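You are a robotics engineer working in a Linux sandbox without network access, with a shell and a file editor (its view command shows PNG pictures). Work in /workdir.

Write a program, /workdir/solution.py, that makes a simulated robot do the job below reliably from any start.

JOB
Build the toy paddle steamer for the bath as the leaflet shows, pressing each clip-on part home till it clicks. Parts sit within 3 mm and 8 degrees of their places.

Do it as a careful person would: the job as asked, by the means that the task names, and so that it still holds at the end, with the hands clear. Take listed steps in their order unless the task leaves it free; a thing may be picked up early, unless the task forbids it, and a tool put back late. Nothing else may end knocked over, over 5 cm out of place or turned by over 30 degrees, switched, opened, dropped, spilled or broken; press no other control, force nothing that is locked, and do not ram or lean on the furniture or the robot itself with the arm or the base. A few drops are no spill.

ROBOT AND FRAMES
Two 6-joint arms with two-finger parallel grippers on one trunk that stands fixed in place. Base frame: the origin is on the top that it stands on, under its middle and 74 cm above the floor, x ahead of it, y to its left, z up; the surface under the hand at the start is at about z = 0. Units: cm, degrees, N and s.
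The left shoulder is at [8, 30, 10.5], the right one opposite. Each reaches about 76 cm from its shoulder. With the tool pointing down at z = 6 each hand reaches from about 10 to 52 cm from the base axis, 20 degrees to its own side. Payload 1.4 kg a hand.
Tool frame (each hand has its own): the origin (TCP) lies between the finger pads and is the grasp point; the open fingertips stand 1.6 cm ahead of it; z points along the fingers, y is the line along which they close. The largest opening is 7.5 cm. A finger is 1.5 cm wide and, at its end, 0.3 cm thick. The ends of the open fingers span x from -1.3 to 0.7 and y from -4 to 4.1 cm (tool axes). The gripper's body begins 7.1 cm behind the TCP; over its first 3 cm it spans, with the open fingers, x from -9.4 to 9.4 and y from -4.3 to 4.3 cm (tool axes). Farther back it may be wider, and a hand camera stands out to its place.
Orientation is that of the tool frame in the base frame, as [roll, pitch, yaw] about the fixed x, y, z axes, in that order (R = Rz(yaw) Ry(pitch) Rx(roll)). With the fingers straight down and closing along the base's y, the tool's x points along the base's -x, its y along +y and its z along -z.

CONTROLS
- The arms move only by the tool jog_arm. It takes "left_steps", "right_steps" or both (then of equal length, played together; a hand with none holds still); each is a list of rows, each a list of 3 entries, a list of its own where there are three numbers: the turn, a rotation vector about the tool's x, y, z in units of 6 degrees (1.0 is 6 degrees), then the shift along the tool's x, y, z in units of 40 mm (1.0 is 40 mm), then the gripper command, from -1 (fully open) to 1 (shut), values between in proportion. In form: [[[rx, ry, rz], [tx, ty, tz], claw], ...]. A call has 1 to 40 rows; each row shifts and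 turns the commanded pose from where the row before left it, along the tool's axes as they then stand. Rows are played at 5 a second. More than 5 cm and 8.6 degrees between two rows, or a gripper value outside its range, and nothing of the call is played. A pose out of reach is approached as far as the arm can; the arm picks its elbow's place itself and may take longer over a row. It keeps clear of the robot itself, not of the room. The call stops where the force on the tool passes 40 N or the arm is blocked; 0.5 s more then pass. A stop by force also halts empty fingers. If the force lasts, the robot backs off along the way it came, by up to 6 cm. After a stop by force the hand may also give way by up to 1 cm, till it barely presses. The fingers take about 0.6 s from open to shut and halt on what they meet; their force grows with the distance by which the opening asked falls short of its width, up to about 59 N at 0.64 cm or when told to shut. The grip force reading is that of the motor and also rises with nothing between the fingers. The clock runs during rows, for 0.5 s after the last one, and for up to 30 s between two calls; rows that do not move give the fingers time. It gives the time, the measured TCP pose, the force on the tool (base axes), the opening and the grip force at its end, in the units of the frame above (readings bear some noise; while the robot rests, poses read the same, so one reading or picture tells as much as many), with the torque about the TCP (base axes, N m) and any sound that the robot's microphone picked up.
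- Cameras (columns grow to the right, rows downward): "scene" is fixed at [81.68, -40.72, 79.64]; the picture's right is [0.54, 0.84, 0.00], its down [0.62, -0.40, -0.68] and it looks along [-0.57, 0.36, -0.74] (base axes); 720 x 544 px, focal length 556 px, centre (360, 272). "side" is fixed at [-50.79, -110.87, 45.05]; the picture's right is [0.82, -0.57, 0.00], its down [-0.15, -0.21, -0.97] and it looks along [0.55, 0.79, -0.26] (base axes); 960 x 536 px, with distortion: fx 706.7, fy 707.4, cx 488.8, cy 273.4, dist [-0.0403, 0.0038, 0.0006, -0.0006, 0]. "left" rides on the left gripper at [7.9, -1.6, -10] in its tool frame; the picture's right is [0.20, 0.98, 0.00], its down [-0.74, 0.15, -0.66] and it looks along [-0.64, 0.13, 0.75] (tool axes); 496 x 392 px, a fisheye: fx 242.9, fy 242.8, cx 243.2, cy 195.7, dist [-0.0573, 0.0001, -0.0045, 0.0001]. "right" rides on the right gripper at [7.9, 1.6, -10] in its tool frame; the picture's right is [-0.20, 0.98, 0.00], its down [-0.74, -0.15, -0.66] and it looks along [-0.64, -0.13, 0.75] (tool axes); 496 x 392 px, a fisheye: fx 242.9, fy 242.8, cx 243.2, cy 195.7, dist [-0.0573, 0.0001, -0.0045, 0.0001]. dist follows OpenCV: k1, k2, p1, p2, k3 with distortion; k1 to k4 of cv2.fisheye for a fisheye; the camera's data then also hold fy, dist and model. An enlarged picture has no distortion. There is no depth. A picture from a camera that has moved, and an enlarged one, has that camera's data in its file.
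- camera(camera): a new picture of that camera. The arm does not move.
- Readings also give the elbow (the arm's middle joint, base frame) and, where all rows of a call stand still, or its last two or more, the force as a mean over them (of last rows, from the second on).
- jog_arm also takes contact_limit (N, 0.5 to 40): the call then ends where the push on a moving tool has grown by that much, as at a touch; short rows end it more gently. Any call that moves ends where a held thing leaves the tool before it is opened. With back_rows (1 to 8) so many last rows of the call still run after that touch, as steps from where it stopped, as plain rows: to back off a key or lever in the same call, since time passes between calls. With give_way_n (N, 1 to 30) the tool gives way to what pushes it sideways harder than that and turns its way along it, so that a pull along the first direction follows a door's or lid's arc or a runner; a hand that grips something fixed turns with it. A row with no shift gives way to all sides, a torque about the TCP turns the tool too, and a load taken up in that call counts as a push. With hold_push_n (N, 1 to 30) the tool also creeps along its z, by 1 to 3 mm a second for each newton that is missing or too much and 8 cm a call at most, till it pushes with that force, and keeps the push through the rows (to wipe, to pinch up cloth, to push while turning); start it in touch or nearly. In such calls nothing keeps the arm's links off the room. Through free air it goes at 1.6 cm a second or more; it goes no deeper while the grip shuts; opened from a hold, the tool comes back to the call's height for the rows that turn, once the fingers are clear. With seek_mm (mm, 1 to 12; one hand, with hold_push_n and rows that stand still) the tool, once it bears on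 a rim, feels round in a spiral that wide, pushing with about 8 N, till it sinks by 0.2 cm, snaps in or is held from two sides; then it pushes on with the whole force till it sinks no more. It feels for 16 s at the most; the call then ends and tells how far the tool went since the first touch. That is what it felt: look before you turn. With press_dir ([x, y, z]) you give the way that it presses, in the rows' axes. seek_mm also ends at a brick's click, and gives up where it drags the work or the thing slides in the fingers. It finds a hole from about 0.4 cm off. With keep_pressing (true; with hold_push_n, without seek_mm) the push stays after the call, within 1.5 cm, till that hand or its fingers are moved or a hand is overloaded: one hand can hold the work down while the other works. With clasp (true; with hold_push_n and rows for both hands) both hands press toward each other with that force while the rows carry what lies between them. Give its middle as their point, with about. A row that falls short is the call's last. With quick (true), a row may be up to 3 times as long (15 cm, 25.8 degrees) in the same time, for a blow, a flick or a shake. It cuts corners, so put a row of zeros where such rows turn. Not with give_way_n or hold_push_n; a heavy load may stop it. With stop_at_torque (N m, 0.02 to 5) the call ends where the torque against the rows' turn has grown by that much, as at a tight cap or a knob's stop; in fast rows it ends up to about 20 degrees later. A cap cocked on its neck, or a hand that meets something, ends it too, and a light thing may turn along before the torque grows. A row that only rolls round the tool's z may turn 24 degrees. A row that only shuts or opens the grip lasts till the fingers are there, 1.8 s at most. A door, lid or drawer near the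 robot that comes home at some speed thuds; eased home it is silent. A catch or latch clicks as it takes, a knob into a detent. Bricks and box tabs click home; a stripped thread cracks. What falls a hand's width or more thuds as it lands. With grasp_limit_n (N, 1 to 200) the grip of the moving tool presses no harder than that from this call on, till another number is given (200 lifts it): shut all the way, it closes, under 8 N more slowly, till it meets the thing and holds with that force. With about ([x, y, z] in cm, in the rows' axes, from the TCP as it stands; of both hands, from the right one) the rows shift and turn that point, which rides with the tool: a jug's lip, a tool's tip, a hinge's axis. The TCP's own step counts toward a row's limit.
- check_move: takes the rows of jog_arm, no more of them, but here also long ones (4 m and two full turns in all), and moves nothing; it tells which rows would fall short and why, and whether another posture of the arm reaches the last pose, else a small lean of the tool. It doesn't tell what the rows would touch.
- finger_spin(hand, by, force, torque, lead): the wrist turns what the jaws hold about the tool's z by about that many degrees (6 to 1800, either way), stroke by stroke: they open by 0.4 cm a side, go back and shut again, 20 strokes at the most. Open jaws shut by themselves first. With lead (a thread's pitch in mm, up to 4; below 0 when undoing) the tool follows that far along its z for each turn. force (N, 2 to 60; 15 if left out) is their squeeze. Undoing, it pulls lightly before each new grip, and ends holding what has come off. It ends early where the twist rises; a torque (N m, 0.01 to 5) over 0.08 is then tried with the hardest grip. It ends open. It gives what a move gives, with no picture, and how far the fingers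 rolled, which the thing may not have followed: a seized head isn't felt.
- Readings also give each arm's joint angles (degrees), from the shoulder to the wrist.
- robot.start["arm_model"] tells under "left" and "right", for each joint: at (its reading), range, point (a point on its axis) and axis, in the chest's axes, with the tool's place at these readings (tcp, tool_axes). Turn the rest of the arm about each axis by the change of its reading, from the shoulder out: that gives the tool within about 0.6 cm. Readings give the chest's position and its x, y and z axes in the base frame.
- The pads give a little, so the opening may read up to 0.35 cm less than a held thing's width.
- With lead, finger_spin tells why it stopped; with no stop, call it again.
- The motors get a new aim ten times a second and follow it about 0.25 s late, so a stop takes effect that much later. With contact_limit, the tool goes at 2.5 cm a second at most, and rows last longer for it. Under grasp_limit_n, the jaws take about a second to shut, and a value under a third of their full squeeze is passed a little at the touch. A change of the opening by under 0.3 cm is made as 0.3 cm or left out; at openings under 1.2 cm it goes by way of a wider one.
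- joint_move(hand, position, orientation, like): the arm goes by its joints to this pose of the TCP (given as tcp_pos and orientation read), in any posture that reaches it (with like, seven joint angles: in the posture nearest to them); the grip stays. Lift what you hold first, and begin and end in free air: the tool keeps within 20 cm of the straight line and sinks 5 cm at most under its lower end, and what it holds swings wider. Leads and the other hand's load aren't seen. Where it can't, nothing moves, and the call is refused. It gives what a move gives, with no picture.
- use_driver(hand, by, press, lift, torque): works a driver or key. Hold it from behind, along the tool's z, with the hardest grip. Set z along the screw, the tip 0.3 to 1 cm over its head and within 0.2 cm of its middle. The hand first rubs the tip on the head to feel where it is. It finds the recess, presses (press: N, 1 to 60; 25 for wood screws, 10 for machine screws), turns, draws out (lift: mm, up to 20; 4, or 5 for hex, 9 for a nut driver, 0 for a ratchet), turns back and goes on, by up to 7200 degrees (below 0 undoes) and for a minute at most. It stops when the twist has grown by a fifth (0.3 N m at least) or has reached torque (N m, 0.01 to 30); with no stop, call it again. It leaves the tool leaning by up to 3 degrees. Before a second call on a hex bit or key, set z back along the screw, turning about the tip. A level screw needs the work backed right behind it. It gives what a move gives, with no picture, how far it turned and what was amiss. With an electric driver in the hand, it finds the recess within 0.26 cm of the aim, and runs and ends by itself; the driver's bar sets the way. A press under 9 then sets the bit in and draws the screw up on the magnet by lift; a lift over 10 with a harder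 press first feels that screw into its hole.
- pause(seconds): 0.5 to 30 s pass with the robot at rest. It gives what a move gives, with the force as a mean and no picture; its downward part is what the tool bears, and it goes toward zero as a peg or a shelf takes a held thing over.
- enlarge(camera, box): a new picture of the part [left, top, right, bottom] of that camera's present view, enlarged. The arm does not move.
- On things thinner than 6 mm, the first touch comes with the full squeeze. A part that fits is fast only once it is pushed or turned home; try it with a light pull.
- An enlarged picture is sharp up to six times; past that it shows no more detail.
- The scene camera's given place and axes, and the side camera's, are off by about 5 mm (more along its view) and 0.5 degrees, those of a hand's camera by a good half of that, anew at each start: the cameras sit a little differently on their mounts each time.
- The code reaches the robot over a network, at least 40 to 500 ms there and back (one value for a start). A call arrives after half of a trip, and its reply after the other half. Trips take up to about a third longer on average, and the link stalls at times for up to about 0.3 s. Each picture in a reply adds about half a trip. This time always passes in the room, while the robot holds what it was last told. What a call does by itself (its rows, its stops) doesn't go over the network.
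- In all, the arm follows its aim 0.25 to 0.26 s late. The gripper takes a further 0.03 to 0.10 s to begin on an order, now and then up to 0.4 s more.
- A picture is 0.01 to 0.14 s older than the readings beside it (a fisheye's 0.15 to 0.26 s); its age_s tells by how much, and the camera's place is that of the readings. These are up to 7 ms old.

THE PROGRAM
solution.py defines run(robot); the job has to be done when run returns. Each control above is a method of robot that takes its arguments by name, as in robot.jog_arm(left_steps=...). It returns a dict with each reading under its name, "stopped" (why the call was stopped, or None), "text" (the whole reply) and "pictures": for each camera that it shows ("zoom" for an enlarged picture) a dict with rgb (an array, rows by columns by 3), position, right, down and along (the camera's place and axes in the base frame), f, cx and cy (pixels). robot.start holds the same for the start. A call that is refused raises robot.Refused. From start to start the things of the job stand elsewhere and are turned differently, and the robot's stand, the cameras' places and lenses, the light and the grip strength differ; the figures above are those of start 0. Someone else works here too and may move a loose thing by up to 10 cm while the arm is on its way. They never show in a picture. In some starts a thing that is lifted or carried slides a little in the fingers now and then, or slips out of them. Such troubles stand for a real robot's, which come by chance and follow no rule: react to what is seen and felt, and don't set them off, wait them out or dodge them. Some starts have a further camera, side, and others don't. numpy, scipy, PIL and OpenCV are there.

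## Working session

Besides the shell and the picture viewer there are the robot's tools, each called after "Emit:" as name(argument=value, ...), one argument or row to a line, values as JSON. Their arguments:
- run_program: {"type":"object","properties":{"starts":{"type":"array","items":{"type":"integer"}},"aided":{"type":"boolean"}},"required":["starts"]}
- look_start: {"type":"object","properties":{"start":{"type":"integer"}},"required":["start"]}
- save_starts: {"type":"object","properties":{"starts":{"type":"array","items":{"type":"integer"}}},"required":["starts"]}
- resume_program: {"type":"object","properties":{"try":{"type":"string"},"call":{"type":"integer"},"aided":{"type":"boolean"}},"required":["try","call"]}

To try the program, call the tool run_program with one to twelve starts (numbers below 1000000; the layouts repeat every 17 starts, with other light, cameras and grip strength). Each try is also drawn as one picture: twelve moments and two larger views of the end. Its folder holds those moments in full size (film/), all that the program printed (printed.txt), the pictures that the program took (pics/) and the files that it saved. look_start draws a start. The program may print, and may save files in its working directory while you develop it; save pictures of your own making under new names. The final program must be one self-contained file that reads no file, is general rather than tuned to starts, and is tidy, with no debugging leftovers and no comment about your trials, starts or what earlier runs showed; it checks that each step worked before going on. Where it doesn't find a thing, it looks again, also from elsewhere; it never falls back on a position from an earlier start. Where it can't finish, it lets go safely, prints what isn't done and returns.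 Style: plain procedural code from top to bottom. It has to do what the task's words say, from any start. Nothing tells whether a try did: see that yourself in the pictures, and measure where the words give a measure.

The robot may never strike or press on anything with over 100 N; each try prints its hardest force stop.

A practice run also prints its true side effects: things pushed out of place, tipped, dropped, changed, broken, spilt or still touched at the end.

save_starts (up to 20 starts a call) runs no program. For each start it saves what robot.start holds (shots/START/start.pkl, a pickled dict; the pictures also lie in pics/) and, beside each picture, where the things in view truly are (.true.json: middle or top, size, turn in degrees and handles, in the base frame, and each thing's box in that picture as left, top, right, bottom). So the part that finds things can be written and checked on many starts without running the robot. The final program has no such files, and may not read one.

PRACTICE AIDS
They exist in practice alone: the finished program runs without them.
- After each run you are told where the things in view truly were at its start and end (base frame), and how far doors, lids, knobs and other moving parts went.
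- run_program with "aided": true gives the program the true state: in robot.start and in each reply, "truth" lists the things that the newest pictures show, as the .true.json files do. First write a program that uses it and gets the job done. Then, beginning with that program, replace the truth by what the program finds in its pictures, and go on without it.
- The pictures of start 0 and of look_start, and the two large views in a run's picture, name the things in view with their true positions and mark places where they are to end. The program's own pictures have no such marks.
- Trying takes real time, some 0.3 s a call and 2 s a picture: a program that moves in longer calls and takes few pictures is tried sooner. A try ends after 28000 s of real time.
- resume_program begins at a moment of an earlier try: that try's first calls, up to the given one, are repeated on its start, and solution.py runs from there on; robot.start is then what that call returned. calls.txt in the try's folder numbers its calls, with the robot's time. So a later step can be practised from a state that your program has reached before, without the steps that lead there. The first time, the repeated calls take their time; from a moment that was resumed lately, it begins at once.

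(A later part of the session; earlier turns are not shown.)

```bash
cd /workdir && cat p/30_fit.py p/35_search.py p/25_parts.py
```

```text
# ---------------------------------------------------------------- fitting shapes to pictures

OPPONENT = np.array([[0.577, 0.577, 0.577], [1.06, -1.06, 0], [0.61, 0.61, -1.22]], np.float32)


def make_view(picture, camera=None):
    """A pinhole picture, ready for fitting, with its camera's pose."""
    if camera is None:
        camera = given_camera(picture)
    rgb = cv2.GaussianBlur(picture["rgb"].astype(np.float32), (0, 0), 0.7)
    return dict(T=camera, f=picture["f"], c=np.array([picture["cx"], picture["cy"]]) - 0.5, image=rgb @ OPPONENT.T,
                size=np.array(rgb.shape[1::-1]))


def given_camera(picture):
    u, _, vt = np.linalg.svd(np.array([picture["right"], picture["down"], picture["along"]]).T)
    return pose(u @ vt, picture["position"])


def pixels(view, X):
    """Where points in the camera's frame fall in the picture."""
    return view["f"] * X[..., :2] / np.maximum(X[..., 2:], 0.3) + view["c"]


def project(view, points):
    return pixels(view, apply(inv(view["T"]), points))


def rays(view, uv):
    uv = np.asarray(uv, float)
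    return np.concatenate([(uv - view["c"]) / view["f"], np.ones(uv.shape[:-1] + (1,))], -1)


def in_picture(view, uv, margin=2):
    return ((uv > margin) & (uv < view["size"] - 1 - margin)).all(-1)


def cast(view, bodies, uv):
    """The depth, colour and normal of what the bodies (mesh, pose) show at the pixels uv."""
    n = len(uv)
    depth, colour, normal = np.full(n, 1e3), np.full(n, -1), np.zeros((n, 3))
    to_camera, ray = inv(view["T"]), rays(view, uv)
    for shape, T in bodies if n else ():
        M = to_camera @ T
        centre = apply(M, shape["middle"])
        near = np.flatnonzero(norm(np.cross(unit(ray), centre)) < shape["radius"])
        if not len(near) or centre[2] < -shape["radius"]:
            continue
        X, N = apply(M, shape["V"]), shape["N"] @ M[:3, :3].T
        offset = (N * X[shape["F"][:, 0]]).sum(1)
        faces = np.flatnonzero((offset < 0) & (X[shape["F"], 2].max(1) > 0.3))
        corners = X[shape["F"][faces]]
        flat = pixels(view, corners)
        cut = corners[:, :, 2].min(1, keepdims=True) < 0.3
        low = np.where(cut, -1e6, flat.min(1)).astype(np.float32)
        high = np.where(cut, 1e6, flat.max(1)).astype(np.float32)
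        u, v = uv[near].astype(np.float32).T[:, :, None]
        i, j = np.nonzero((u >= low[:, 0]) & (u <= high[:, 0]) & (v >= low[:, 1]) & (v <= high[:, 1]))
        i = near[i]
        hit = (np.einsum("nkc,nc->nk", np.cross(corners, corners[:, [1, 2, 0]])[j], ray[i]) <= 0).all(1)
        i, j = i[hit], faces[j[hit]]
        z = offset[j] / np.minimum((N[j] * ray[i]).sum(1), -1e-12)
        np.minimum.at(depth, i, z)
        first = z <= depth[i]
        colour[i[first]], normal[i[first]] = shape["C"][j[first]], N[j[first]]
    return depth, colour, normal


def edge_points(view, bodies, others, count):
    """About count points on the visible edges of the bodies, which the others may hide."""
    to_camera, ends, names = inv(view["T"]), [], []
    for k, (shape, T) in enumerate(bodies):
        M = to_camera @ T
        facing = (shape["N"] * (shape["V"][shape["F"][:, 0]] - inv(M)[:3, 3])).sum(1) < 0
        a, b = facing[shape["EF"]].T
        chosen = np.flatnonzero((a != b) | (a & shape["sharp"]))
        ends.append(apply(M, shape["V"][shape["E"][chosen]]))
        names.append(np.c_[np.full(len(chosen), k), chosen])
    ends, names = np.vstack(ends), np.vstack(names)
    length = norm(ends[:, 1] - ends[:, 0])
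    step = view["f"] * length / np.maximum(ends[:, :, 2].mean(1), 5.0)
    total = np.r_[0, np.cumsum(step)]
    at = np.arange(1.0, total[-1], 2.0)
    e = np.searchsorted(total, at) - 1
    t = (at - total[e]) / step[e]
    X = ends[e, 0] + t[:, None] * (ends[e, 1] - ends[e, 0])
    seen = np.flatnonzero(in_picture(view, pixels(view, X)) & (X[:, 2] > 2))
    seen = seen[np.unique(np.linspace(0, len(seen) - 1, min(len(seen), int(1.5 * count))).astype(int))]
    e, t, X = e[seen], t[seen], X[seen]
    uv = pixels(view, X)
    along = pixels(view, X + 0.01 * unit(ends[e, 1] - ends[e, 0])) - uv
    across = unit(along)[:, ::-1] * [1, -1]
    sides = cast(view, list(bodies) + list(others), np.vstack([uv - 0.04 * across, uv + 0.04 * across]))
    depth, colour, normal = (s.reshape((2, len(uv)) + s.shape[1:]) for s in sides)
    outline = (np.abs(depth[0] - depth[1]) > 0.1) | (colour[0] != colour[1])
    keep = ((np.abs(depth.min(0) - X[:, 2]) < 0.04) & (outline | ((normal[0] * normal[1]).sum(1) < 0.94))
            & (norm(along) * X[:, 2] > 0.002 * view["f"]))
    return dict(X=apply(view["T"], X[keep]), uv=uv[keep], across=across[keep], colour=colour.T[keep],
                behind=(depth > X[:, 2] + 0.1).T[keep], border=(colour[0] != colour[1])[keep], name=names[e[keep]],
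                t=t[keep])


def sample(image, uv):
    uv = uv.astype(np.float32)
    return cv2.remap(image, uv[..., 0], uv[..., 1], cv2.INTER_LINEAR, borderMode=cv2.BORDER_REPLICATE)


def edge_peaks(view, points, reach):
    """The steps in colour on a line across each edge point: their offsets in pixels and their strengths, 0 to 1."""
    offsets = np.arange(-reach - 2, reach + 3)
    line = points["uv"][:, None] + offsets[:, None] * points["across"][:, None]
    along = 1.5 * points["across"][:, None, ::-1] * [1, -1]
    profile = sum(sample(view["image"], line + k * along) for k in (-1, 0, 1)) / 3
    slope = norm(profile[:, 2:] - profile[:, :-2]) / 2
    a, b, c = slope[:, :-2], slope[:, 1:-1], slope[:, 2:]
    contrast = b / (0.012 * profile[:, 2:-2, 0] + 1.5)
    strength = np.where((b > a) & (b >= c) & in_picture(view, line[:, 2:-2]), contrast ** 2 / (contrast ** 2 + 4), 0)
    strength *= 0.25 + 0.75 * b / (b.max(1, keepdims=True) + 1e-6)
    where = offsets[2:-2] + 0.5 * (a - c) / np.minimum(a - 2 * b + c, -1e-6)
    best = np.argsort(-strength, 1)[:, :4]
    return np.take_along_axis(where, best, 1), np.take_along_axis(strength, best, 1)


def sensitivity(view, points, pivot):
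    """How far each edge point moves across its edge, in pixels, for a turn about the pivot and a shift."""
    X, n = apply(inv(view["T"]), points["X"]), points["across"]
    g = (view["f"] / X[:, 2:] * np.c_[n, -(n * X[:, :2]).sum(1) / X[:, 2]]) @ view["T"][:3, :3].T
    return np.c_[np.cross(points["X"] - pivot, g), g]


def spread(turn, move):
    """The information matrix of a pose known to within these degrees and cm."""
    return np.diag(np.r_[np.radians(np.broadcast_to(turn, 3)), np.broadcast_to(move, 3)] ** -2.0)


def match(J, where, strength, d, sigma):
    """Soft pairing of model edges with steps in the picture: the weight and the aim of each edge point."""
    w = strength * np.exp(-0.5 * ((where - (J @ d)[:, None]) / sigma[:, None]) ** 2)
    total = w.sum(1)
    return total / (total + 0.12), (w * where).sum(1) / (total + 1e-12)


def fit(views, pieces, T, prior, reach, others=(), pivot=None, mean=None, count=300, rounds=3):
    """Fits a body of pieces (mesh, pose in the body) to the views, from T on, searching reach cm round its edges.

    The prior is the information matrix of the pose mean (else T), taken about the body's point pivot.
    """
    pivot = apply(pieces[0][1], pieces[0][0]["middle"]) if pivot is None else pivot
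    mean = T if mean is None else mean
    result = dict(T=T, support=0.0, points=0, data=0 * prior, each=[0.0] * len(views))
    for k in range(rounds):
        centre, rows = apply(T, pivot), []
        for i, view in enumerate(views):
            points = edge_points(view, [(shape, T @ M) for shape, M in pieces], others, count)
            if len(points["uv"]) >= 8:
                scale = view["f"] / np.median(apply(inv(view["T"]), points["X"])[:, 2])
                px = int(np.clip(reach * scale / 2.5 ** k, 3, 40))
                rows.append((sensitivity(view, points, centre), *edge_peaks(view, points, px),
                             np.full(len(points["uv"]), px), np.full(len(points["uv"]), i), points["border"]))
        if not rows:
            break
        J, where, strength, px, index, border = (np.concatenate(column) for column in zip(*rows))
        off, d = difference(T, mean, pivot), np.zeros(6)
        for share in (0.6, 0.45, 0.33, 0.25, 0.18, 0.13, 0.1):
            sigma = np.maximum(share * px, 0.8)
            w, aim = match(J, where, strength, d, sigma)
            JW = J.T * (w / sigma ** 2)
            information = JW @ J + prior
            d = np.linalg.solve(information, JW @ aim - prior @ off)
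        T = nudge(T, d, centre)
        w = match(J, where, strength, d, np.full(len(J), 0.8))[0]
        worth = np.where(border, 1.0, 0.4)
        result = dict(T=T, support=w @ worth / worth.sum(), points=len(w), data=JW @ J,
                      each=[(w * worth)[index == i].sum() / (worth[index == i].sum() + 1e-9)
                            for i in range(len(views))])
    return result


def slide(view, bodies, others, reach, count=150):
    """The shift across the line of sight, of reach cm at most, that lays the bodies' edges best on the picture's."""
    points = edge_points(view, bodies, others, count)
    if len(points["uv"]) < 8:
        return np.zeros(3)
    scale = view["f"] / np.median(apply(inv(view["T"]), points["X"])[:, 2])
    k = min(1.0, 12 / (reach * scale))
    gx, gy = edge_field(cv2.resize(view["image"], None, fx=k, fy=k, interpolation=cv2.INTER_AREA))
    grid = np.stack(np.meshgrid(*[np.arange(-12, 13) * reach * scale * k / 12] * 2), -1).reshape(-1, 2)
    uv = ((points["uv"] + 0.5) * k - 0.5)[:, None] + grid
    double = (points["across"] @ [1, 1j]) ** 2
    score = np.maximum(sample(gx, uv) * double.real[:, None] + sample(gy, uv) * double.imag[:, None], 0).mean(0)
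    best = np.argmax(score * (1 - 0.15 * (norm(grid) / (reach * scale * k)) ** 2))
    return view["T"][:3, :2] @ grid[best] / (k * scale)


def edge_field(image):
    """The picture's edges as vectors at twice their normals' angle, up to 1 long."""
    dx, dy = cv2.Sobel(image, -1, 1, 0, scale=0.125), cv2.Sobel(image, -1, 0, 1, scale=0.125)
    xx, yy, xy = (dx * dx).sum(2), (dy * dy).sum(2), (dx * dy).sum(2)
    scale = xx + yy + (0.025 * image[:, :, 0] + 2.5) ** 2
    return (xx - yy) / scale, 2 * xy / scale


# ---------------------------------------------------------------- finding parts in pictures

# hue, its tolerance and the least saturation of each coloured material
HUES = dict(blue=(218, 16, 0.35), green=(132, 24, 0.25), red=(359, 11, 0.4), tan=(39, 11, 0.27), cream=(50, 14, 0.22),
            brown=(20, 10, 0.33), yellow=(48, 9, 0.5), teal=(180, 17, 0.35), orange=(25, 9, 0.55),
            purple=(275, 24, 0.2), wood=(30, 10, 0.27))


def rise(x, middle, width):
    return 0.5 + 0.5 * np.tanh((x - middle) / width)


def likeness(image, colour):
    """How much each pixel looks like the material, 0 to 1."""
    rgb = np.clip(image @ np.linalg.inv(OPPONENT).T, 0, 255).reshape(-1, image.shape[-2], 3)
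    hue, saturation, value = np.moveaxis(cv2.cvtColor(rgb, cv2.COLOR_RGB2HSV).reshape(image.shape), -1, 0)
    saturation = saturation * value / (value + 8)
    if colour in HUES:
        middle, width, least = HUES[colour]
        return rise(-np.abs((hue - middle + 180) % 360 - 180), -width, 0.4 * width) * rise(saturation, least, 0.07)
    if colour in ("black", "glass", "none", "hand"):
        return rise(-value, -75, 25) * rise(-saturation * value, -30, 12)
    return rise(-saturation, -0.3, 0.07) * rise(value, 110 if colour == "white" else 35, 40 if colour == "white" else 15)


def looking(direction):
    """Camera axes with z along the direction."""
    return turn_between([0, 0, 1], unit(direction))


def aimed(view, point, scale, half):
    """The view turned toward a point, at scale pixels per cm there and half pixels to each side."""
    to = point - view["T"][:3, 3]
    T = pose(view["T"][:3, :3] @ looking(to @ view["T"][:3, :3]), view["T"][:3, 3])
    new = dict(T=T, f=scale * norm(to), c=np.array([half, half], float), size=np.array([2 * half + 1] * 2))
    over = int(np.clip(np.ceil(view["f"] / new["f"]), 1, 4))
    fine = (np.arange((2 * half + 1) * over) + 0.5) / over - 0.5
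    uv = pixels(view, rays(new, np.stack(np.meshgrid(fine, fine), -1)) @ (view["T"][:3, :3].T @ T[:3, :3]).T)
    new["image"] = cv2.resize(sample(view["image"], uv), tuple(new["size"]), interpolation=cv2.INTER_AREA)
    return new


def body_points(view, bodies, others, count):
    """A grid of pixels on the bodies, with the colour that each should show."""
    corners = np.vstack([project(view, apply(T, shape["V"])) for shape, T in bodies])
    low, high = np.maximum(corners.min(0), 0), np.minimum(corners.max(0), view["size"] - 1)
    if (high <= low).any():
        return np.zeros((0, 2)), np.zeros(0, int)
    step = np.sqrt(np.prod(high - low) / count)
    uv = np.stack(np.meshgrid(*[np.arange(a + 0.43 * step, b, step) for a, b in zip(low, high)]), -1).reshape(-1, 2)
    depth, colour, _ = cast(view, bodies, uv)
    keep = (colour >= 0) & (depth <= cast(view, others, uv)[0])
    return uv[keep], colour[keep]


def beyond(points, distance):
    """Pixels just outside the outline, with the colour just inside it."""
    outline = points["behind"].any(1) & points["border"]
    side = points["behind"][outline, 1].astype(int)
    uv = points["uv"][outline] + distance * (2 * side[:, None] - 1) * points["across"][outline]
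    return uv, points["colour"][outline][np.arange(len(side)), 1 - side]


TEMPLATE_RADIUS = 18
TEMPLATES = {}


def templates(kind):
    """The part's edges and colours as seen from all round: (axes, pixels, edge angles, colours, weights) each."""
    if kind not in TEMPLATES:
        shape, TEMPLATES[kind] = SHAPES[kind], []
        k = np.arange(160) + 0.5
        z, a = 1 - k / 80, k * 2.39996
        directions = np.c_[np.sqrt(1 - z * z) * np.cos(a), np.sqrt(1 - z * z) * np.sin(a), z]
        if kind in ROUND:
            directions = np.array([ry(a)[:, 2] for a in range(5, 180, 10)])
        elif kind == "shaft":
            directions = np.array([rx(a)[:, 2] for a in range(-85, 5, 10)])
        for direction in directions:
            axes, far = looking(direction), 40.0
            view = dict(T=pose(axes, shape["middle"] - far * direction), f=4 * TEMPLATE_RADIUS * far / shape["radius"],
                        c=np.array([200.0, 200.0]), size=np.array([401, 401]))
            edges = edge_points(view, [(shape, HERE)], (), 120)
            groups = [(edges["uv"], np.angle(edges["across"] @ [1, 1j]), np.where(edges["border"], 1, 0.4), 48, 0.6)]
            for (uv, colour), count, weight in ((body_points(view, [(shape, HERE)], (), 120), 24, 0.3),
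                                                (beyond(edges, 10), 16, -0.15)):
                groups.append((uv, colour, np.ones(len(uv)), count, weight))
            chosen = []
            for uv, what, worth, count, weight in groups:
                pick = np.linspace(0, len(uv) - 1, count).astype(int)
                chosen.append(((uv[pick] - 200) / 4 @ [1, 1j], what[pick], weight * worth[pick] / worth[pick].sum()))
            at, what, weight = zip(*chosen)
            TEMPLATES[kind].append((axes, np.concatenate(at), what[0], np.concatenate(what[1:]), np.concatenate(weight)))
    return TEMPLATES[kind]


def guesses(view, kind, point, radius, allowed, number):
    """The poses within radius of the point that match the picture best, coarsely."""
    shape = SHAPES[kind]
    scale = TEMPLATE_RADIUS / shape["radius"]
    reach = int(np.ceil(radius * scale / 2)) * 2
    half = reach + TEMPLATE_RADIUS + 6
    small = aimed(view, point, scale, half)
    gx, gy = edge_field(small["image"])
    maps = [cv2.GaussianBlur(cv2.dilate(np.maximum(gx * np.cos(a) + gy * np.sin(a), 0), np.ones((2, 2))), (0, 0), 0.8)
            for a in np.arange(12) * np.pi / 6]
    colours = np.unique(shape["C"])
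    maps = np.array(maps + [likeness(small["image"], COLOURS[c]) for c in colours], np.float32)
    side = 2 * half + 1
    grid = np.stack(np.meshgrid(*[np.arange(-reach, reach + 1, 2)] * 2), -1).reshape(-1, 2)
    grid = grid[norm(grid) <= reach + 1]
    offsets, found = (grid[:, 1] + half) * side + grid[:, 0] + half, []
    spins = np.arange(0, 360, 12)
    turns = np.array([small["T"][:3, :3] @ rz(a) for a in spins])
    for axes, at, angles, colour, weight in templates(kind):
        R = turns @ axes.T
        use = np.flatnonzero(allowed(R))
        if len(use):
            a = np.radians(spins[use])[:, None]
            xy = at * np.exp(1j * a)
            channel = np.c_[np.round((angles + a) * 12 / np.pi).astype(int) % 12,
                            np.tile(12 + np.searchsorted(colours, colour), (len(use), 1))]
            index = (channel * side + np.round(xy.imag).astype(int)) * side + np.round(xy.real).astype(int)
            score = weight.astype(np.float32) @ maps.ravel()[index[:, :, None] + offsets]
            found += zip(score.max(1), R[use], grid[score.argmax(1)])
    chosen = []
    for score, R, uv in sorted(found, key=lambda f: -f[0])[:40 * number]:
        middle = apply(small["T"], rays(small, uv + half) * norm(point - small["T"][:3, 3]))
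        T = pose(R, middle - R @ shape["middle"])
        if len(chosen) < number and not any(alike(kind, T, other, 0.3 * shape["radius"], 22) for other in chosen):
            chosen.append(T)
    return chosen


def symmetries(kind):
    """The turns about a part's middle that leave its look as it is; round parts may also spin freely."""
    half_turns = [rz(0), rz(180)]
    if kind == "ballast":
        return [rz(a) @ rx(b) for a in range(0, 360, 90) for b in (0, 180)]
    if kind == "shaft":
        return [R @ ry(a) for R in half_turns for a in range(0, 360, 30)]
    if kind in ("ring", "barrel"):
        return [rx(0), rx(180)]
    return half_turns if kind in ("motor", "knob", "guard", "wheelhouse") else half_turns[:1]


SYMMETRIES = {kind: np.array(symmetries(kind), float) for kind in SHAPES}


def nearest_twin(kind, T, other):
    """Of the poses that look like T, the one that is turned most like the other."""
    options = T[:3, :3] @ SYMMETRIES[kind]
    if kind in ROUND:
        R = options[np.argmax(options[:, :, 2] @ other[:3, 2])]
        R = turn_between(other[:3, 2], R[:, 2]) @ other[:3, :3]
    else:
        R = options[np.argmax((options * other[:3, :3]).sum((1, 2)))]
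    return pose(R, apply(T, SHAPES[kind]["middle"]) - R @ SHAPES[kind]["middle"])


def alike(kind, A, B, move, turn):
    middle = SHAPES[kind]["middle"]
    return (norm(apply(A, middle) - apply(B, middle)) < move
            and angle(nearest_twin(kind, A, B)[:3, :3] @ B[:3, :3].T) < turn)


def colour_match(view, shape, T, others):
    """The share of the part's pixels that have its colour, less a little for that colour just outside it."""
    def share(uv, colour):
        inside = in_picture(view, uv, 0)
        if inside.sum() < 4:
            return 0.0
        seen, colour = sample(view["image"], uv[inside][None]), colour[inside]
        return sum(likeness(seen[:, colour == c], COLOURS[c]).sum() for c in np.unique(colour)) / len(colour)

    distance = 0.2 * view["f"] / norm(apply(T, shape["middle"]) - view["T"][:3, 3])
    outside = beyond(edge_points(view, [(shape, T)], others, 60), distance)
    return share(*body_points(view, [(shape, T)], others, 150)), share(*outside)


def search(view, kind, point, radius, allowed, others=(), depth=1.0, number=8):
    """The best fit of a part within radius of the point, whose distance from the camera is known to within depth."""
    shape, found = SHAPES[kind], []
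    sight = looking(point - view["T"][:3, 3])
    prior = spread(25, 1)
    prior[3:, 3:] = sight @ np.diag(np.array([1.0, 1.0, depth]) ** -2.0) @ sight.T
    for T in guesses(view, kind, point, radius, allowed, number):
        result = fit([view], [(shape, HERE)], T, prior, 0.25 * shape["radius"], others, count=100, rounds=2)
        found.append((result["support"], result["T"], T))
    best = []
    for _, T, mean in sorted(found, key=lambda f: -f[0])[:(number + 1) // 2]:
        result = fit([view], [(shape, HERE)], T, prior, 0.12 * shape["radius"], others, mean=mean, count=200)
        inside, outside = colour_match(view, shape, result["T"], others)
        plain = kind in ("ballast", "cabin", "mast")
        result["colour"] = inside
        result["score"] = result["support"] * (0.4 + 0.6 * inside) * (1 if plain else 1 - 0.4 * outside)
        best.append(result)
    return max(best, key=lambda r: r["score"], default=dict(score=0.0, support=0.0, points=0, T=None))


SHAPES = {name: mesh(solids) for name, solids in dict(
    hull=hull_shape(), deck=deck_shape(), motor=motor_shape(), ballast=ballast_shape(), shaft=shaft_shape(),
    mast=mast_shape(), lantern=lantern_shape(), barrel=barrel_shape(), knob=knob_shape(), cabin=cabin_shape(),
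    guard=guard_shape(), wheelhouse=wheelhouse_shape(), funnel=funnel_shape(), ring=ring_shape(), roof=roof_shape(),
    basket=basket_shape(), flag=flag_shape(), board=board_shape()).items()}
FINGERS = {1: mesh(finger_shape()), -1: mesh(mirrored(*finger_shape())[3:])}
PALM = mesh([box(-9.6, 2.0, -4.4, 4.4, -9, -5.9, "hand")])
ROUND = ("mast", "lantern", "barrel", "funnel", "ring", "roof", "basket")
HERE = np.eye(4)
UP = np.array([0, 0, 1.0])
BOARD_TOP = 0.9

# The leaflet's steps in their order: the part, what takes it, its seat in the boat's frame,
# and how far above the seat it comes free.
LEAFLET = [dict(zip(("kind", "onto", "seat", "entry"), step)) for step in (
    ("motor", "hull", (-6.9, 0, 0.5), 0.62), ("ballast", "hull", (3.5, 0, 0.5), 0.62),
    ("shaft", "hull", (-0.5, 0, 3.05), 1.1),
    ("deck", "hull", (0, 0, 3.96), 1.84),
    ("mast", "hull", (9.5, 0, 4.36), 1.19), ("lantern", "hull", (-10.9, 0, 4.36), 1.19),
    ("barrel", "deck", (6.98, 0, 4.36), 0.5), ("knob", "motor", (-6.9, 0, 4.6), 1.2),
    ("cabin", "deck", (0.4, 0, 4.36), 1.16),
    ("guard", "deck", (-0.5, 5.5, 4.36), 0.69), ("guard", "deck", (-0.5, -5.5, 4.36), 0.69),
    ("wheelhouse", "cabin", (3.5, 0, 7.34), 0.7),
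    ("funnel", "cabin", (0.1, 0, 7.34), 1.02), ("funnel", "cabin", (-2.9, 0, 7.34), 1.02),
    ("ring", "guard", (-0.5, 5.5, 6.44), 0.9), ("ring", "guard", (-0.5, -5.5, 6.44), 0.9),
    ("roof", "wheelhouse", (3.5, 0, 9.72), 0.61),
    ("basket", "mast", (9.5, 0, 9.86), 3.69), ("flag", "mast", (9.5, 0, 12.35), 1.2))]
```

```bash
cd /workdir && cat p/50_look.py p/55_survey.py
```

```text
# ---------------------------------------------------------------- looking, and learning where the hands truly are

PICTURE_AGE = 0.3


def jaws(arm):
    """The shapes and poses of the two fingers, the palm and what the hand holds."""
    T = tool(arm)
    held = [(SHAPES[arm["held"]["kind"]], T @ arm["held"]["grip"])] if arm["held"] else []
    return [(finger, T @ shift(0, side * arm["gap"] / 2, 0)) for side, finger in FINGERS.items()] + [(PALM, T)] + held


def bodies(world, without=None):
    """The shapes and poses of the parts whose places are known."""
    return [(SHAPES[part["kind"]], part["T"]) for part in world["parts"] if part["T"] is not None and part is not without]


def camera(arm):
    return tool(arm) @ mount(arm)


def hand_view(arm, point, radius):
    """An enlarged picture of the hand's camera that shows radius cm round the point."""
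    lens, X = arm["lens"], apply(inv(camera(arm)), point)
    size, off = np.array(lens["rgb"].shape[1::-1]), np.arctan2(norm(X[:2]), X[2])
    half = np.clip(lens["f"] * np.arctan(radius / norm(X)), 41, size.min() / 2 - 10)
    middle = [lens["cx"], lens["cy"]] + lens["f"] * off * (1 + lens["dist"][0] * off ** 2) * unit(X[:2])
    middle = np.clip(middle, half + 1, size - half - 1)
    time.sleep(PICTURE_AGE * arm.pop("moved", False))
    reply = arm["robot"].enlarge(camera=arm["hand"], box=[int(v) for v in np.r_[middle - half, middle + half]])
    DEV["rgb"] = reply["pictures"]["zoom"]["rgb"]  #DEV
    return make_view(reply["pictures"]["zoom"], camera(arm))


def find_mount(arm):
    """Finds the camera's place on the hand from the outlines of the open fingers. Tells whether they showed well."""
    view, T = hand_view(arm, apply(tool(arm), [-1, 0, -1]), 8), tool(arm)
    pieces, palm = [(finger, inv(T) @ M) for finger, M in jaws(arm)[:2]], jaws(arm)[2:]
    best = max((fit([view], pieces, T @ shift(*start), spread(0.001, 0.4), reach, palm, np.zeros(3), T, rounds=4)
                for start in ((0, 0, 0), (0.25, 0, -0.3), (-0.25, 0, 0.3)) for reach in (0.4, 0.15)),
               key=lambda result: result["support"])
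    note("mount", arm["hand"], best["support"], (inv(T) @ best["T"])[:3, 3])  #DEV
    show("mount", view, [(f, best["T"] @ M) for f, M in pieces])  #DEV
    if best["support"] > 0.45:
        arm["errors"][MOUNT][3:] -= (inv(T) @ best["T"])[:3, 3]
    return best["support"] > 0.45


def camera_shift(arm, errors, reference, local):
    """How the camera that these errors give lies off a reference pose, and how that changes with each error."""
    def off(e):
        return difference(frames_of(arm, errors=e)[6] @ mount(arm, e), reference, local)

    here = off(errors)
    return here, np.array([off(errors + 1e-5 * step) - here for step in np.eye(24)]).T / 1e-5


def locate(world, arm, view, landmarks, point, start=HERE):
    """Corrects the arm's errors and the view's pose by fitting landmarks near the point. Tells whether they fitted."""
    before, local = arm["errors"], apply(inv(view["T"]), point)
    floor = np.linalg.inv(spread(0.04, 0.015))
    H = camera_shift(arm, before, view["T"], local)[1]
    expected = H @ arm["doubt"] @ H.T + floor
    prior, reach = np.linalg.inv(expected), min(2 * np.sqrt(np.trace(expected[3:, 3:])), 1.2)
    others = jaws(arm) + [body for body in bodies(world) if not any(body[1] is T for _, T in landmarks)]
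    result = dict(support=-1)
    for wide in (reach, 0.5 * reach, 2 * reach):
        if result["support"] < 0.68:
            T = fit([view], landmarks, start, prior, wide, others, point, HERE, 400, 2 + (wide > 0.4))["T"]
            result = max(result, fit([view], landmarks, T, prior, 0.1, others, point, HERE, 700, 1),
                         key=lambda r: r["support"])
    d = difference(result["T"], HERE, point)
    note("locate", arm["hand"], "reach %.2f support %.2f n %d" % (reach, result["support"], result["points"]),  #DEV
         np.degrees(d[:3]), d[3:], "chi %.1f" % (d @ prior @ d))  #DEV
    show("locate", view, [(s, result["T"] @ T) for s, T in landmarks], others)  #DEV
    if result["support"] < 0.55 or result["points"] < 60 or d @ prior @ d > 80:
        return False
    view["T"] = inv(result["T"]) @ view["T"]
    for _ in range(3):
        off, H = camera_shift(arm, arm["errors"], view["T"], local)
        expected = H @ arm["doubt"] @ H.T + floor
        gain = arm["doubt"] @ H.T @ np.linalg.inv(expected)
        arm["errors"] = before + gain @ (H @ (arm["errors"] - before) - off)
    learnt = expected - np.linalg.inv(np.linalg.inv(expected) + result["data"])
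    arm["doubt"] = arm["doubt"] - gain @ learnt @ gain.T
    return True


def at_height(view, uv, z):
    """The points at this height that the pixels show."""
    ray = rays(view, uv) @ view["T"][:3, :3].T
    return view["T"][:3, 3] + ray * (z - view["T"][2, 3]) / np.minimum(ray[..., 2:], -1e-3)


def gaze(arm, point, distance, lean, sway=0, roll=0, aside=0):
    """The posture at which the camera looks at the point from this far, or by some degrees past the fingers."""
    outward = np.degrees(np.arctan2(*(point - arm["shoulder"][:3, 3])[1::-1]))
    R = rz(outward) @ ry(90 - lean) @ rz(sway) @ rx(roll) @ TOOL[:3, :3]
    return posture(arm, pose(R, point - R @ apply(mount(arm), rx(aside) @ [0, 0, distance])))


def all_pixels(view):
    return np.moveaxis(np.indices(view["size"][::-1])[::-1], 0, -1)


def shown(view, kind, T, others):
    """The share of a part that is in the picture and not hidden by the others."""
    X = apply(inv(view["T"]) @ T, skin(kind)[:100])
    return (in_picture(view, pixels(view, X)) & (cast(view, others, pixels(view, X))[0] > X[:, 2])).mean()


def spot_hull(arm):
    """Looks for the hull from where the hand is. Gives the view and the hull's pose in it, if it is found."""
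    view = hand_view(arm, apply(camera(arm), [0, 0, 30]), 40)
    X = at_height(view, all_pixels(view), 3)
    blue = likeness(view["image"], "blue") * (np.abs(X[..., :2] - (40, 0)) < (22, 45)).all(-1)
    point = X[np.unravel_index(cv2.GaussianBlur(blue, (0, 0), 20).argmax(), blue.shape)]
    view = hand_view(arm, point, 22)
    result = search(view, "hull", point, 9, lambda R: R[:, 2, 2] > 0.94, jaws(arm), depth=4)
    note("hull", result["score"], result["support"])  #DEV
    show("hull", view, [(SHAPES["hull"], result["T"])], jaws(arm))  #DEV
    return view, result["T"] if result["support"] > 0.62 and shown(view, "hull", result["T"], jaws(arm)) > 0.75 else None


def landmarks_of(world):
    """The board and the boat as far as it is built."""
    return [(SHAPES[p["kind"]], p["T"]) for p in world["parts"] if p["seated"]] + [(SHAPES["board"], world["boat"])]


def calibrate(world, arm):
    """Finds the hull, and learns the arm's errors by looking at it in several postures. Tells whether that worked."""
    mounted, first = False, not world["parts"]
    for base, pitch, roll in ((35, 65, 0), (50, 65, 0), (22, 70, 0), (35, 75, 35), (45, 55, -30), (60, 75, 0), (10, 75, 0)):
        jog(arm, [own_side(arm, [-base, -20, 5, pitch, 0, roll])], WIDEST)
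        mounted = mounted or find_mount(arm)
        view, T = spot_hull(arm)
        if T is not None:
            if first:
                world["boat"] = pose(turn_between(T[:3, 2], UP) @ T[:3, :3], np.r_[T[:2, 3], BOARD_TOP])
                world["parts"] = [dict(kind="hull", T=world["boat"].copy(), seated=True)]
                world["ground"] = fixed_heights(world)
            if locate(world, arm, view, landmarks_of(world), world["boat"][:3, 3], T @ inv(world["boat"])):
                break
    else:
        return False
    middle, good = apply(world["boat"], [0, 0, 2]), 0
    for distance, lean, sway, roll in ((29, 18, 0, 0), (28, 18, 20, 60), (28, 20, -20, -60), (26, 30, 0, 0),
                                       (26, 20, -20, 25), (26, 20, 20, -25)):
        q = gaze(arm, middle, distance, lean, sway, roll)
        if leeway(q) > 0 and good < 4:
            travel(world, arm, q)
            good += locate(world, arm, hand_view(arm, middle, 18), landmarks_of(world), middle)
            arm["located"] = good >= 2
    note("errors", np.degrees(arm["errors"][:9]), arm["errors"][9:12], np.degrees(arm["errors"][18:21]), arm["errors"][21:])  #DEV
    return arm["located"]


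# ---------------------------------------------------------------- finding the loose parts

# The colour by which each part is noticed, and the least area of it in cm2; large parts come first.
MARKS = dict(deck=("tan", 40), shaft=("red", 6), cabin=("white", 12), guard=("yellow", 3), motor=("green", 3),
             funnel=("red", 2), roof=("red", 3), wheelhouse=("teal", 2.5), ring=("orange", 1.2), knob=("yellow", 1),
             flag=("purple", 0.8), barrel=("brown", 0.8), lantern=("black", 1), basket=("black", 1.5),
             mast=("white", 1.5), ballast=("steel", 2))
CHART_SCALE = 5
CHART = np.moveaxis(np.mgrid[-54:54:1 / CHART_SCALE, -41:19:1 / CHART_SCALE, 0.6:1][..., 0], 0, -1)
FAINT, GOOD, SURE = 0.33, 0.5, 0.6


def likely(kind, thorough=False):
    """A test of which turns a resting part may have."""
    def test(R):
        up = R[:, 2]
        if kind == "shaft":
            return np.abs(up[:, 1]) < 0.4
        if thorough or kind in ROUND:
            return np.ones(len(R), bool)
        lying = dict(guard=[1], knob=[1], flag=[1], wheelhouse=[0, 1], ballast=[0]).get(kind, [])
        return (up[:, 2] > 0.85) | (np.abs(up[:, lying]) > 0.85).any(1)
    return test


@cache
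def sides(kind):
    """The planes of a part's convex hull, and their distances from its middle."""
    planes = ConvexHull(SHAPES[kind]["V"]).equations
    return planes[:, :3], -planes[:, 3] - planes[:, :3] @ SHAPES[kind]["middle"]


def middle_of(kind, T):
    return apply(T, SHAPES[kind]["middle"])


def rested(world, view, kind, free, others):
    """The fit of a part that rests on the table or board, flat or leaning, if the picture allows it; else nothing."""
    middle, (normals, distances) = middle_of(kind, free["T"]), sides(kind)
    sight = unit(middle - view["T"][:3, 3])
    normals = normals @ free["T"][:3, :3].T
    flat = turn_between(normals[np.argmin(distances + 99 * (normals[:, 2] > -0.98))], -UP)
    ground = cv2.erode(world["ground"], np.ones((3, 3), np.uint8))
    for R, tilt in [(flat, 0.1)] * int(angle(flat) < 12) + [(np.eye(3), 3)]:
        T = nudge(free["T"], np.r_[rotvec(R), 0, 0, 0], middle)
        for _ in range(3):
            points = apply(T, np.vstack([SHAPES[kind]["V"], skin(kind)[:1500]]))
            gap = (points[:, 2] - ground[cells(CORNER, CELLS, points)]).min()
            T = shift(*np.clip(gap / -min(sight[2], -0.3), -1.5, 1.5) * sight) @ T
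        if abs(gap) < 0.1:
            result = fit([view], [(SHAPES[kind], HERE)], T, spread((tilt, tilt, 8), (0.3, 0.3, 0.004)), 0.2, others)
            note("   rested", kind, tilt, "%.2f free %.2f" % (result["support"], free["support"]), "depth %.2f%%" % (100 * (middle_of(kind, result["T"]) - middle) @ sight / norm(middle - view["T"][:3, 3])))  #DEV
            if result["support"] > free["support"] - 0.1:
                return result
    return None


def outline(view, shape, T):
    """The convex outline of a body in the picture."""
    X = apply(inv(view["T"]) @ T, shape["V"])
    return cv2.convexHull(np.clip(pixels(view, X), -3000, 3000).astype(np.int32)) if X[:, 2].max() > 1 else None


def chart(world, arm, view):
    """The view laid flat on the table, and which of its pixels differ from the top and belong to nothing known."""
    free, places = np.ones(view["size"][::-1], np.uint8), apply(world["boat"], CHART)
    for shape, T in bodies(world) + jaws(arm):
        corners = outline(view, shape, T)
        if corners is not None:
            cv2.fillConvexPoly(free, corners, 0)
    board = edge_points(view, [(SHAPES["board"], world["boat"])], (), 3000)["uv"].astype(int)
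    rim = np.zeros_like(free)
    rim[board[:, 1], board[:, 0]] = 1
    free = cv2.erode(free, np.ones((5, 5), np.uint8)) * (1 - cv2.dilate(rim, np.ones((3, 3), np.uint8)))
    uv = project(view, places)
    inside = in_picture(view, uv) & (norm(places - view["T"][:3, 3]) < 2.3 * view["T"][2, 3])
    low = cv2.dilate(world["ground"], np.ones((7, 7), np.uint8))[cells(CORNER, CELLS, places)] < 1.9
    flat = sample(view["image"], uv)
    top = cv2.medianBlur(np.clip(flat * (0.5, 1, 1) + (0, 128, 128), 0, 255).astype(np.uint8), 61)
    top = (top.astype(np.float32) - np.float32([0, 128, 128])) * np.float32([2, 1, 1])
    apart = rise(norm(flat - top) / (top[..., 0] + 30), 0.16, 0.04)
    return flat, apart, (sample(free, uv) > 0) & inside & low


def overlap(world, kind, T):
    """The greatest share of a part at this pose that would lie within another one that is solid."""
    shares = [0]
    for part in world["parts"]:
        if part["T"] is not None and part["kind"] not in ("hull", "deck"):
            normals, distances = sides(part["kind"])
            points = apply(inv(part["T"]) @ T, skin(kind)[:200]) - SHAPES[part["kind"]]["middle"]
            shares.append((points @ normals.T < distances - 0.1).all(1).mean())
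    return max(shares)


def identify(world, arm, kinds, point, reach, thorough=False):
    """Takes a closer look at a point. Gives the score, kind and pose of the part that fits best there."""
    view = hand_view(arm, point, max(SHAPES[kind]["radius"] for kind in kinds) * 1.15 + reach + 0.5)
    others, found = jaws(arm) + bodies(world), [(0, kinds[0], None)]
    for kind in kinds:
        result = search(view, kind, point, reach + 0.35 * SHAPES[kind]["radius"], likely(kind, thorough), others, 1.5)
        if result["points"] > 50 and result["score"] > 0.3:
            resting = rested(world, view, kind, result, others)
            score = result["score"] * (resting["support"] / result["support"] if resting else 0.8)
            T = (resting or result)["T"]
            score *= min(shown(view, kind, T, others) / 0.7, 1) * (1 - min(overlap(world, kind, T), 0.5))
            found.append((score, kind, T))
    score, kind, T = max(found, key=lambda f: f[0])  #DEV
    note("identify", point, [(k, "%.2f" % s) for s, k, _ in found[1:]])  #DEV
    if score > FAINT: show("%s_%.2f" % (kind, score), view, [(SHAPES[kind], T)], others)  #DEV
    return max(found, key=lambda f: f[0])


def loose_parts(world):
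    return [part for part in world["parts"] if part["T"] is not None and not part["seated"]]


def missing(world, kind=None):
    return [part for part in world["parts"]
            if part["T"] is None and "grip" not in part and kind in (None, part["kind"])]


def blurred(image, cm):
    small = cv2.resize(image.astype(np.float32), None, fx=0.5, fy=0.5, interpolation=cv2.INTER_AREA)
    return cv2.resize(cv2.GaussianBlur(small, (0, 0), cm * CHART_SCALE / 2), image.shape[::-1])


def scan(world, arm, thorough=False):
    """Looks for the missing parts in all that the hand's camera sees from where it is. Doubtful finds become leads."""
    view, places = hand_view(arm, apply(camera(arm), [0, -4, 30]), 60), apply(world["boat"], CHART)
    locate(world, arm, view, landmarks_of(world), at_height(view, view["size"] * (0.5, 0.3), 1))
    tried = {colour: np.zeros(CHART.shape[:2], bool) for colour, _ in MARKS.values()}
    flat, apart, free = chart(world, arm, view)
    for kind, (colour, least) in MARKS.items():
        radius = SHAPES[kind]["radius"]
        for _ in range(3):
            wanted = {part["kind"] for part in missing(world) if thorough or part["kind"] != "mast"}
            if kind not in wanted:
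                break
            like = likeness(flat, colour)
            share = blurred(like * (free & ~tried[colour]) * (1 if kind == "deck" else apart), 0.55 * radius)
            if colour in HUES and kind != "deck":
                share -= np.maximum(blurred(like * free, 1.5 * radius) - 0.15, 0)
            point = places[np.unravel_index(share.argmax(), share.shape)]
            if share.max() * 2 * np.pi * (0.55 * radius) ** 2 < 0.6 * least:
                break
            kinds = sorted(k for k in wanted if MARKS[k][0] == colour and SHAPES[k]["radius"] <= radius + 0.7)
            points = [point] + [at_height(view, project(view, point), BOARD_TOP + radius)] * (kind == "mast")
            note("candidate", kind, "share %.2f" % share.max())  #DEV
            score, found, T = max((identify(world, arm, kinds, p, 0.8 + 0.15 * radius, thorough) for p in points),
                                  key=lambda f: f[0])
            if score > SURE:
                missing(world, found)[0]["T"] = T
                flat, apart, free = chart(world, arm, view)
            else:
                tried[colour] |= norm(places - point) < min(radius, 2.0)
                if score > FAINT:
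                    world["leads"].append((score, found, middle_of(found, T)))


# Postures of the left arm for looking over the table; the right arm's are their mirror images.
LOOKOUTS = np.array([(-45, 8, -8, 80, 0, 0), (-5, 8, -8, 80, 0, 0), (25, -5, 5, 82, 0, 0), (-15, -25, 25, 84, 0, 0),
                     (-65, -25, 25, 84, 0, 0)])
MORE_LOOKOUTS = np.array([(-30, 15, -10, 70, 0, 70), (0, 15, -10, 70, 0, 70), (10, 15, -10, 70, 0, -70),
                          (-25, 15, -10, 70, 0, -70), (-55, 0, 5, 75, 0, -70), (-85, -15, 20, 84, 0, 0),
                          (40, -25, 25, 84, 0, 0)])
PARK = np.array([80, -25, 30, 65, 0, 0])


def make_way(world, arm):
    """Parks the other arm."""
    for other in world["arms"].values():
        if other is not arm and np.abs(other["aim"] - own_side(other, PARK)).max() > 5:
            travel(world, other, own_side(other, PARK))


def survey(world, arm, lookouts, thorough=False):
    """Looks for the missing parts from one lookout after another."""
    for q in lookouts:
        if missing(world):
            make_way(world, arm)
            travel(world, arm, own_side(arm, q), 0)
            scan(world, arm, thorough)


def view_from_above(world, point, size, choice=0):
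    """Takes a hand to where its camera has a clear view of a thing of this size at the point. Gives that arm.

    Each higher choice is a view from another side.
    """
    field, options = room(world), []
    for arm in world["arms"].values():
        turns = [(lean, sway, roll) for lean in (5, 15, 30, 45) for sway in (-25, 0, 25) for roll in range(-100, 101, 50)]
        q = np.array([gaze(arm, point, far + size, *turn, 20) for turn in turns for far in (20, 25, 30)])
        q = q[(leeway(q) > 3) & (tool(arm, q)[:, 2, 3] > 13)]
        for posture_, gap in zip(q, clearance_at(arm, field, q, 0) if len(q) else ()):
            eye = (tool(arm, posture_) @ mount(arm))[:3, 3]
            line = point + np.linspace(size + 0.5, 14, 15)[:, None] * unit(eye - point)
            if gap > 1.5:
                price = (0.1 * norm(eye - point) + 3 * abs(unit(eye - point)[2] - 0.8)
                         + 2 * max(1.5 - clearance(field, line, 0), 0))
                options.append([price, unit(eye - point), arm, posture_])
        options.append([20 + norm(point - arm["shoulder"][:3, 3]), UP, arm, own_side(arm, LOOKOUTS[2 * (point[1] * SIDE[arm["hand"]] > 30)])])
    for _ in range(choice):
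        taken = min(options, key=lambda option: option[0])[1]
        for option in options:
            option[0] += 3 * np.exp(-(norm(option[1] - taken) / 0.5) ** 2)
    _, _, arm, q = min(options, key=lambda option: option[0])
    make_way(world, arm)
    travel(world, arm, q, 0)
    locate(world, arm, hand_view(arm, point, 40), landmarks_of(world), point)
    return arm


def follow_leads(world):
    """Takes a close look at each doubtful find, the likeliest first."""
    leads, world["leads"], seen = sorted(world["leads"], key=lambda lead: -lead[0]), [], []
    for score, kind, point in leads:
        known = [middle_of(part["kind"], part["T"]) for part in world["parts"] if part["T"] is not None]
        near = [p for k, p in seen if k == kind]
        if missing(world, kind) and len(near) < 4 and norm(np.array(known + near) - point).min() > 1.5:
            note("lead", kind, score, point)  #DEV
            seen.append((kind, point))
            kinds = sorted({part["kind"] for part in missing(world) if MARKS[part["kind"]][0] == MARKS[kind][0]
                            and abs(SHAPES[part["kind"]]["radius"] - SHAPES[kind]["radius"]) < 1.5})
            for choice in range(2):
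                arm = view_from_above(world, point, SHAPES[kind]["radius"], choice)
                score, found, T = identify(world, arm, kinds, point, 1.2, True)
                if score > GOOD + 0.05 * (choice == 0):
                    missing(world, found)[0]["T"] = T
                if not FAINT < score <= GOOD + 0.05:
                    break


def set_up(robot, world):
    """Learns where the hands, the boat and the parts are. Tells whether the hands and the boat are known."""
    world.update(robot=robot, arms={hand: make_arm(world, robot, hand) for hand in SIDE}, parts=[], boat=None, leads=[], clicks=0)
    left, right = world["arms"].values()
    jog(right, [np.array([0, 0, 5, 70, 0, 0]), own_side(right, PARK)])
    jog(left, [np.array([0, 0, 5, 70, 0, 0])])
    if not calibrate(world, left):
        return False
    world["parts"] += [dict(kind=step["kind"], T=None, seated=False, failed=0, moves=0, last=None) for step in LEAFLET]
    survey(world, left, LOOKOUTS)
    make_way(world, right)
    if not calibrate(world, right):
        return False
    world["ground"] = fixed_heights(world)
    world["leads"].append((SURE, "mast", apply(world["boat"], MAST_PEG + SHAPES["mast"]["middle"])))
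    survey(world, right, LOOKOUTS)
    follow_leads(world)
    for arm in (right, left):
        survey(world, arm, MORE_LOOKOUTS, True)
        follow_leads(world)
    return True
```

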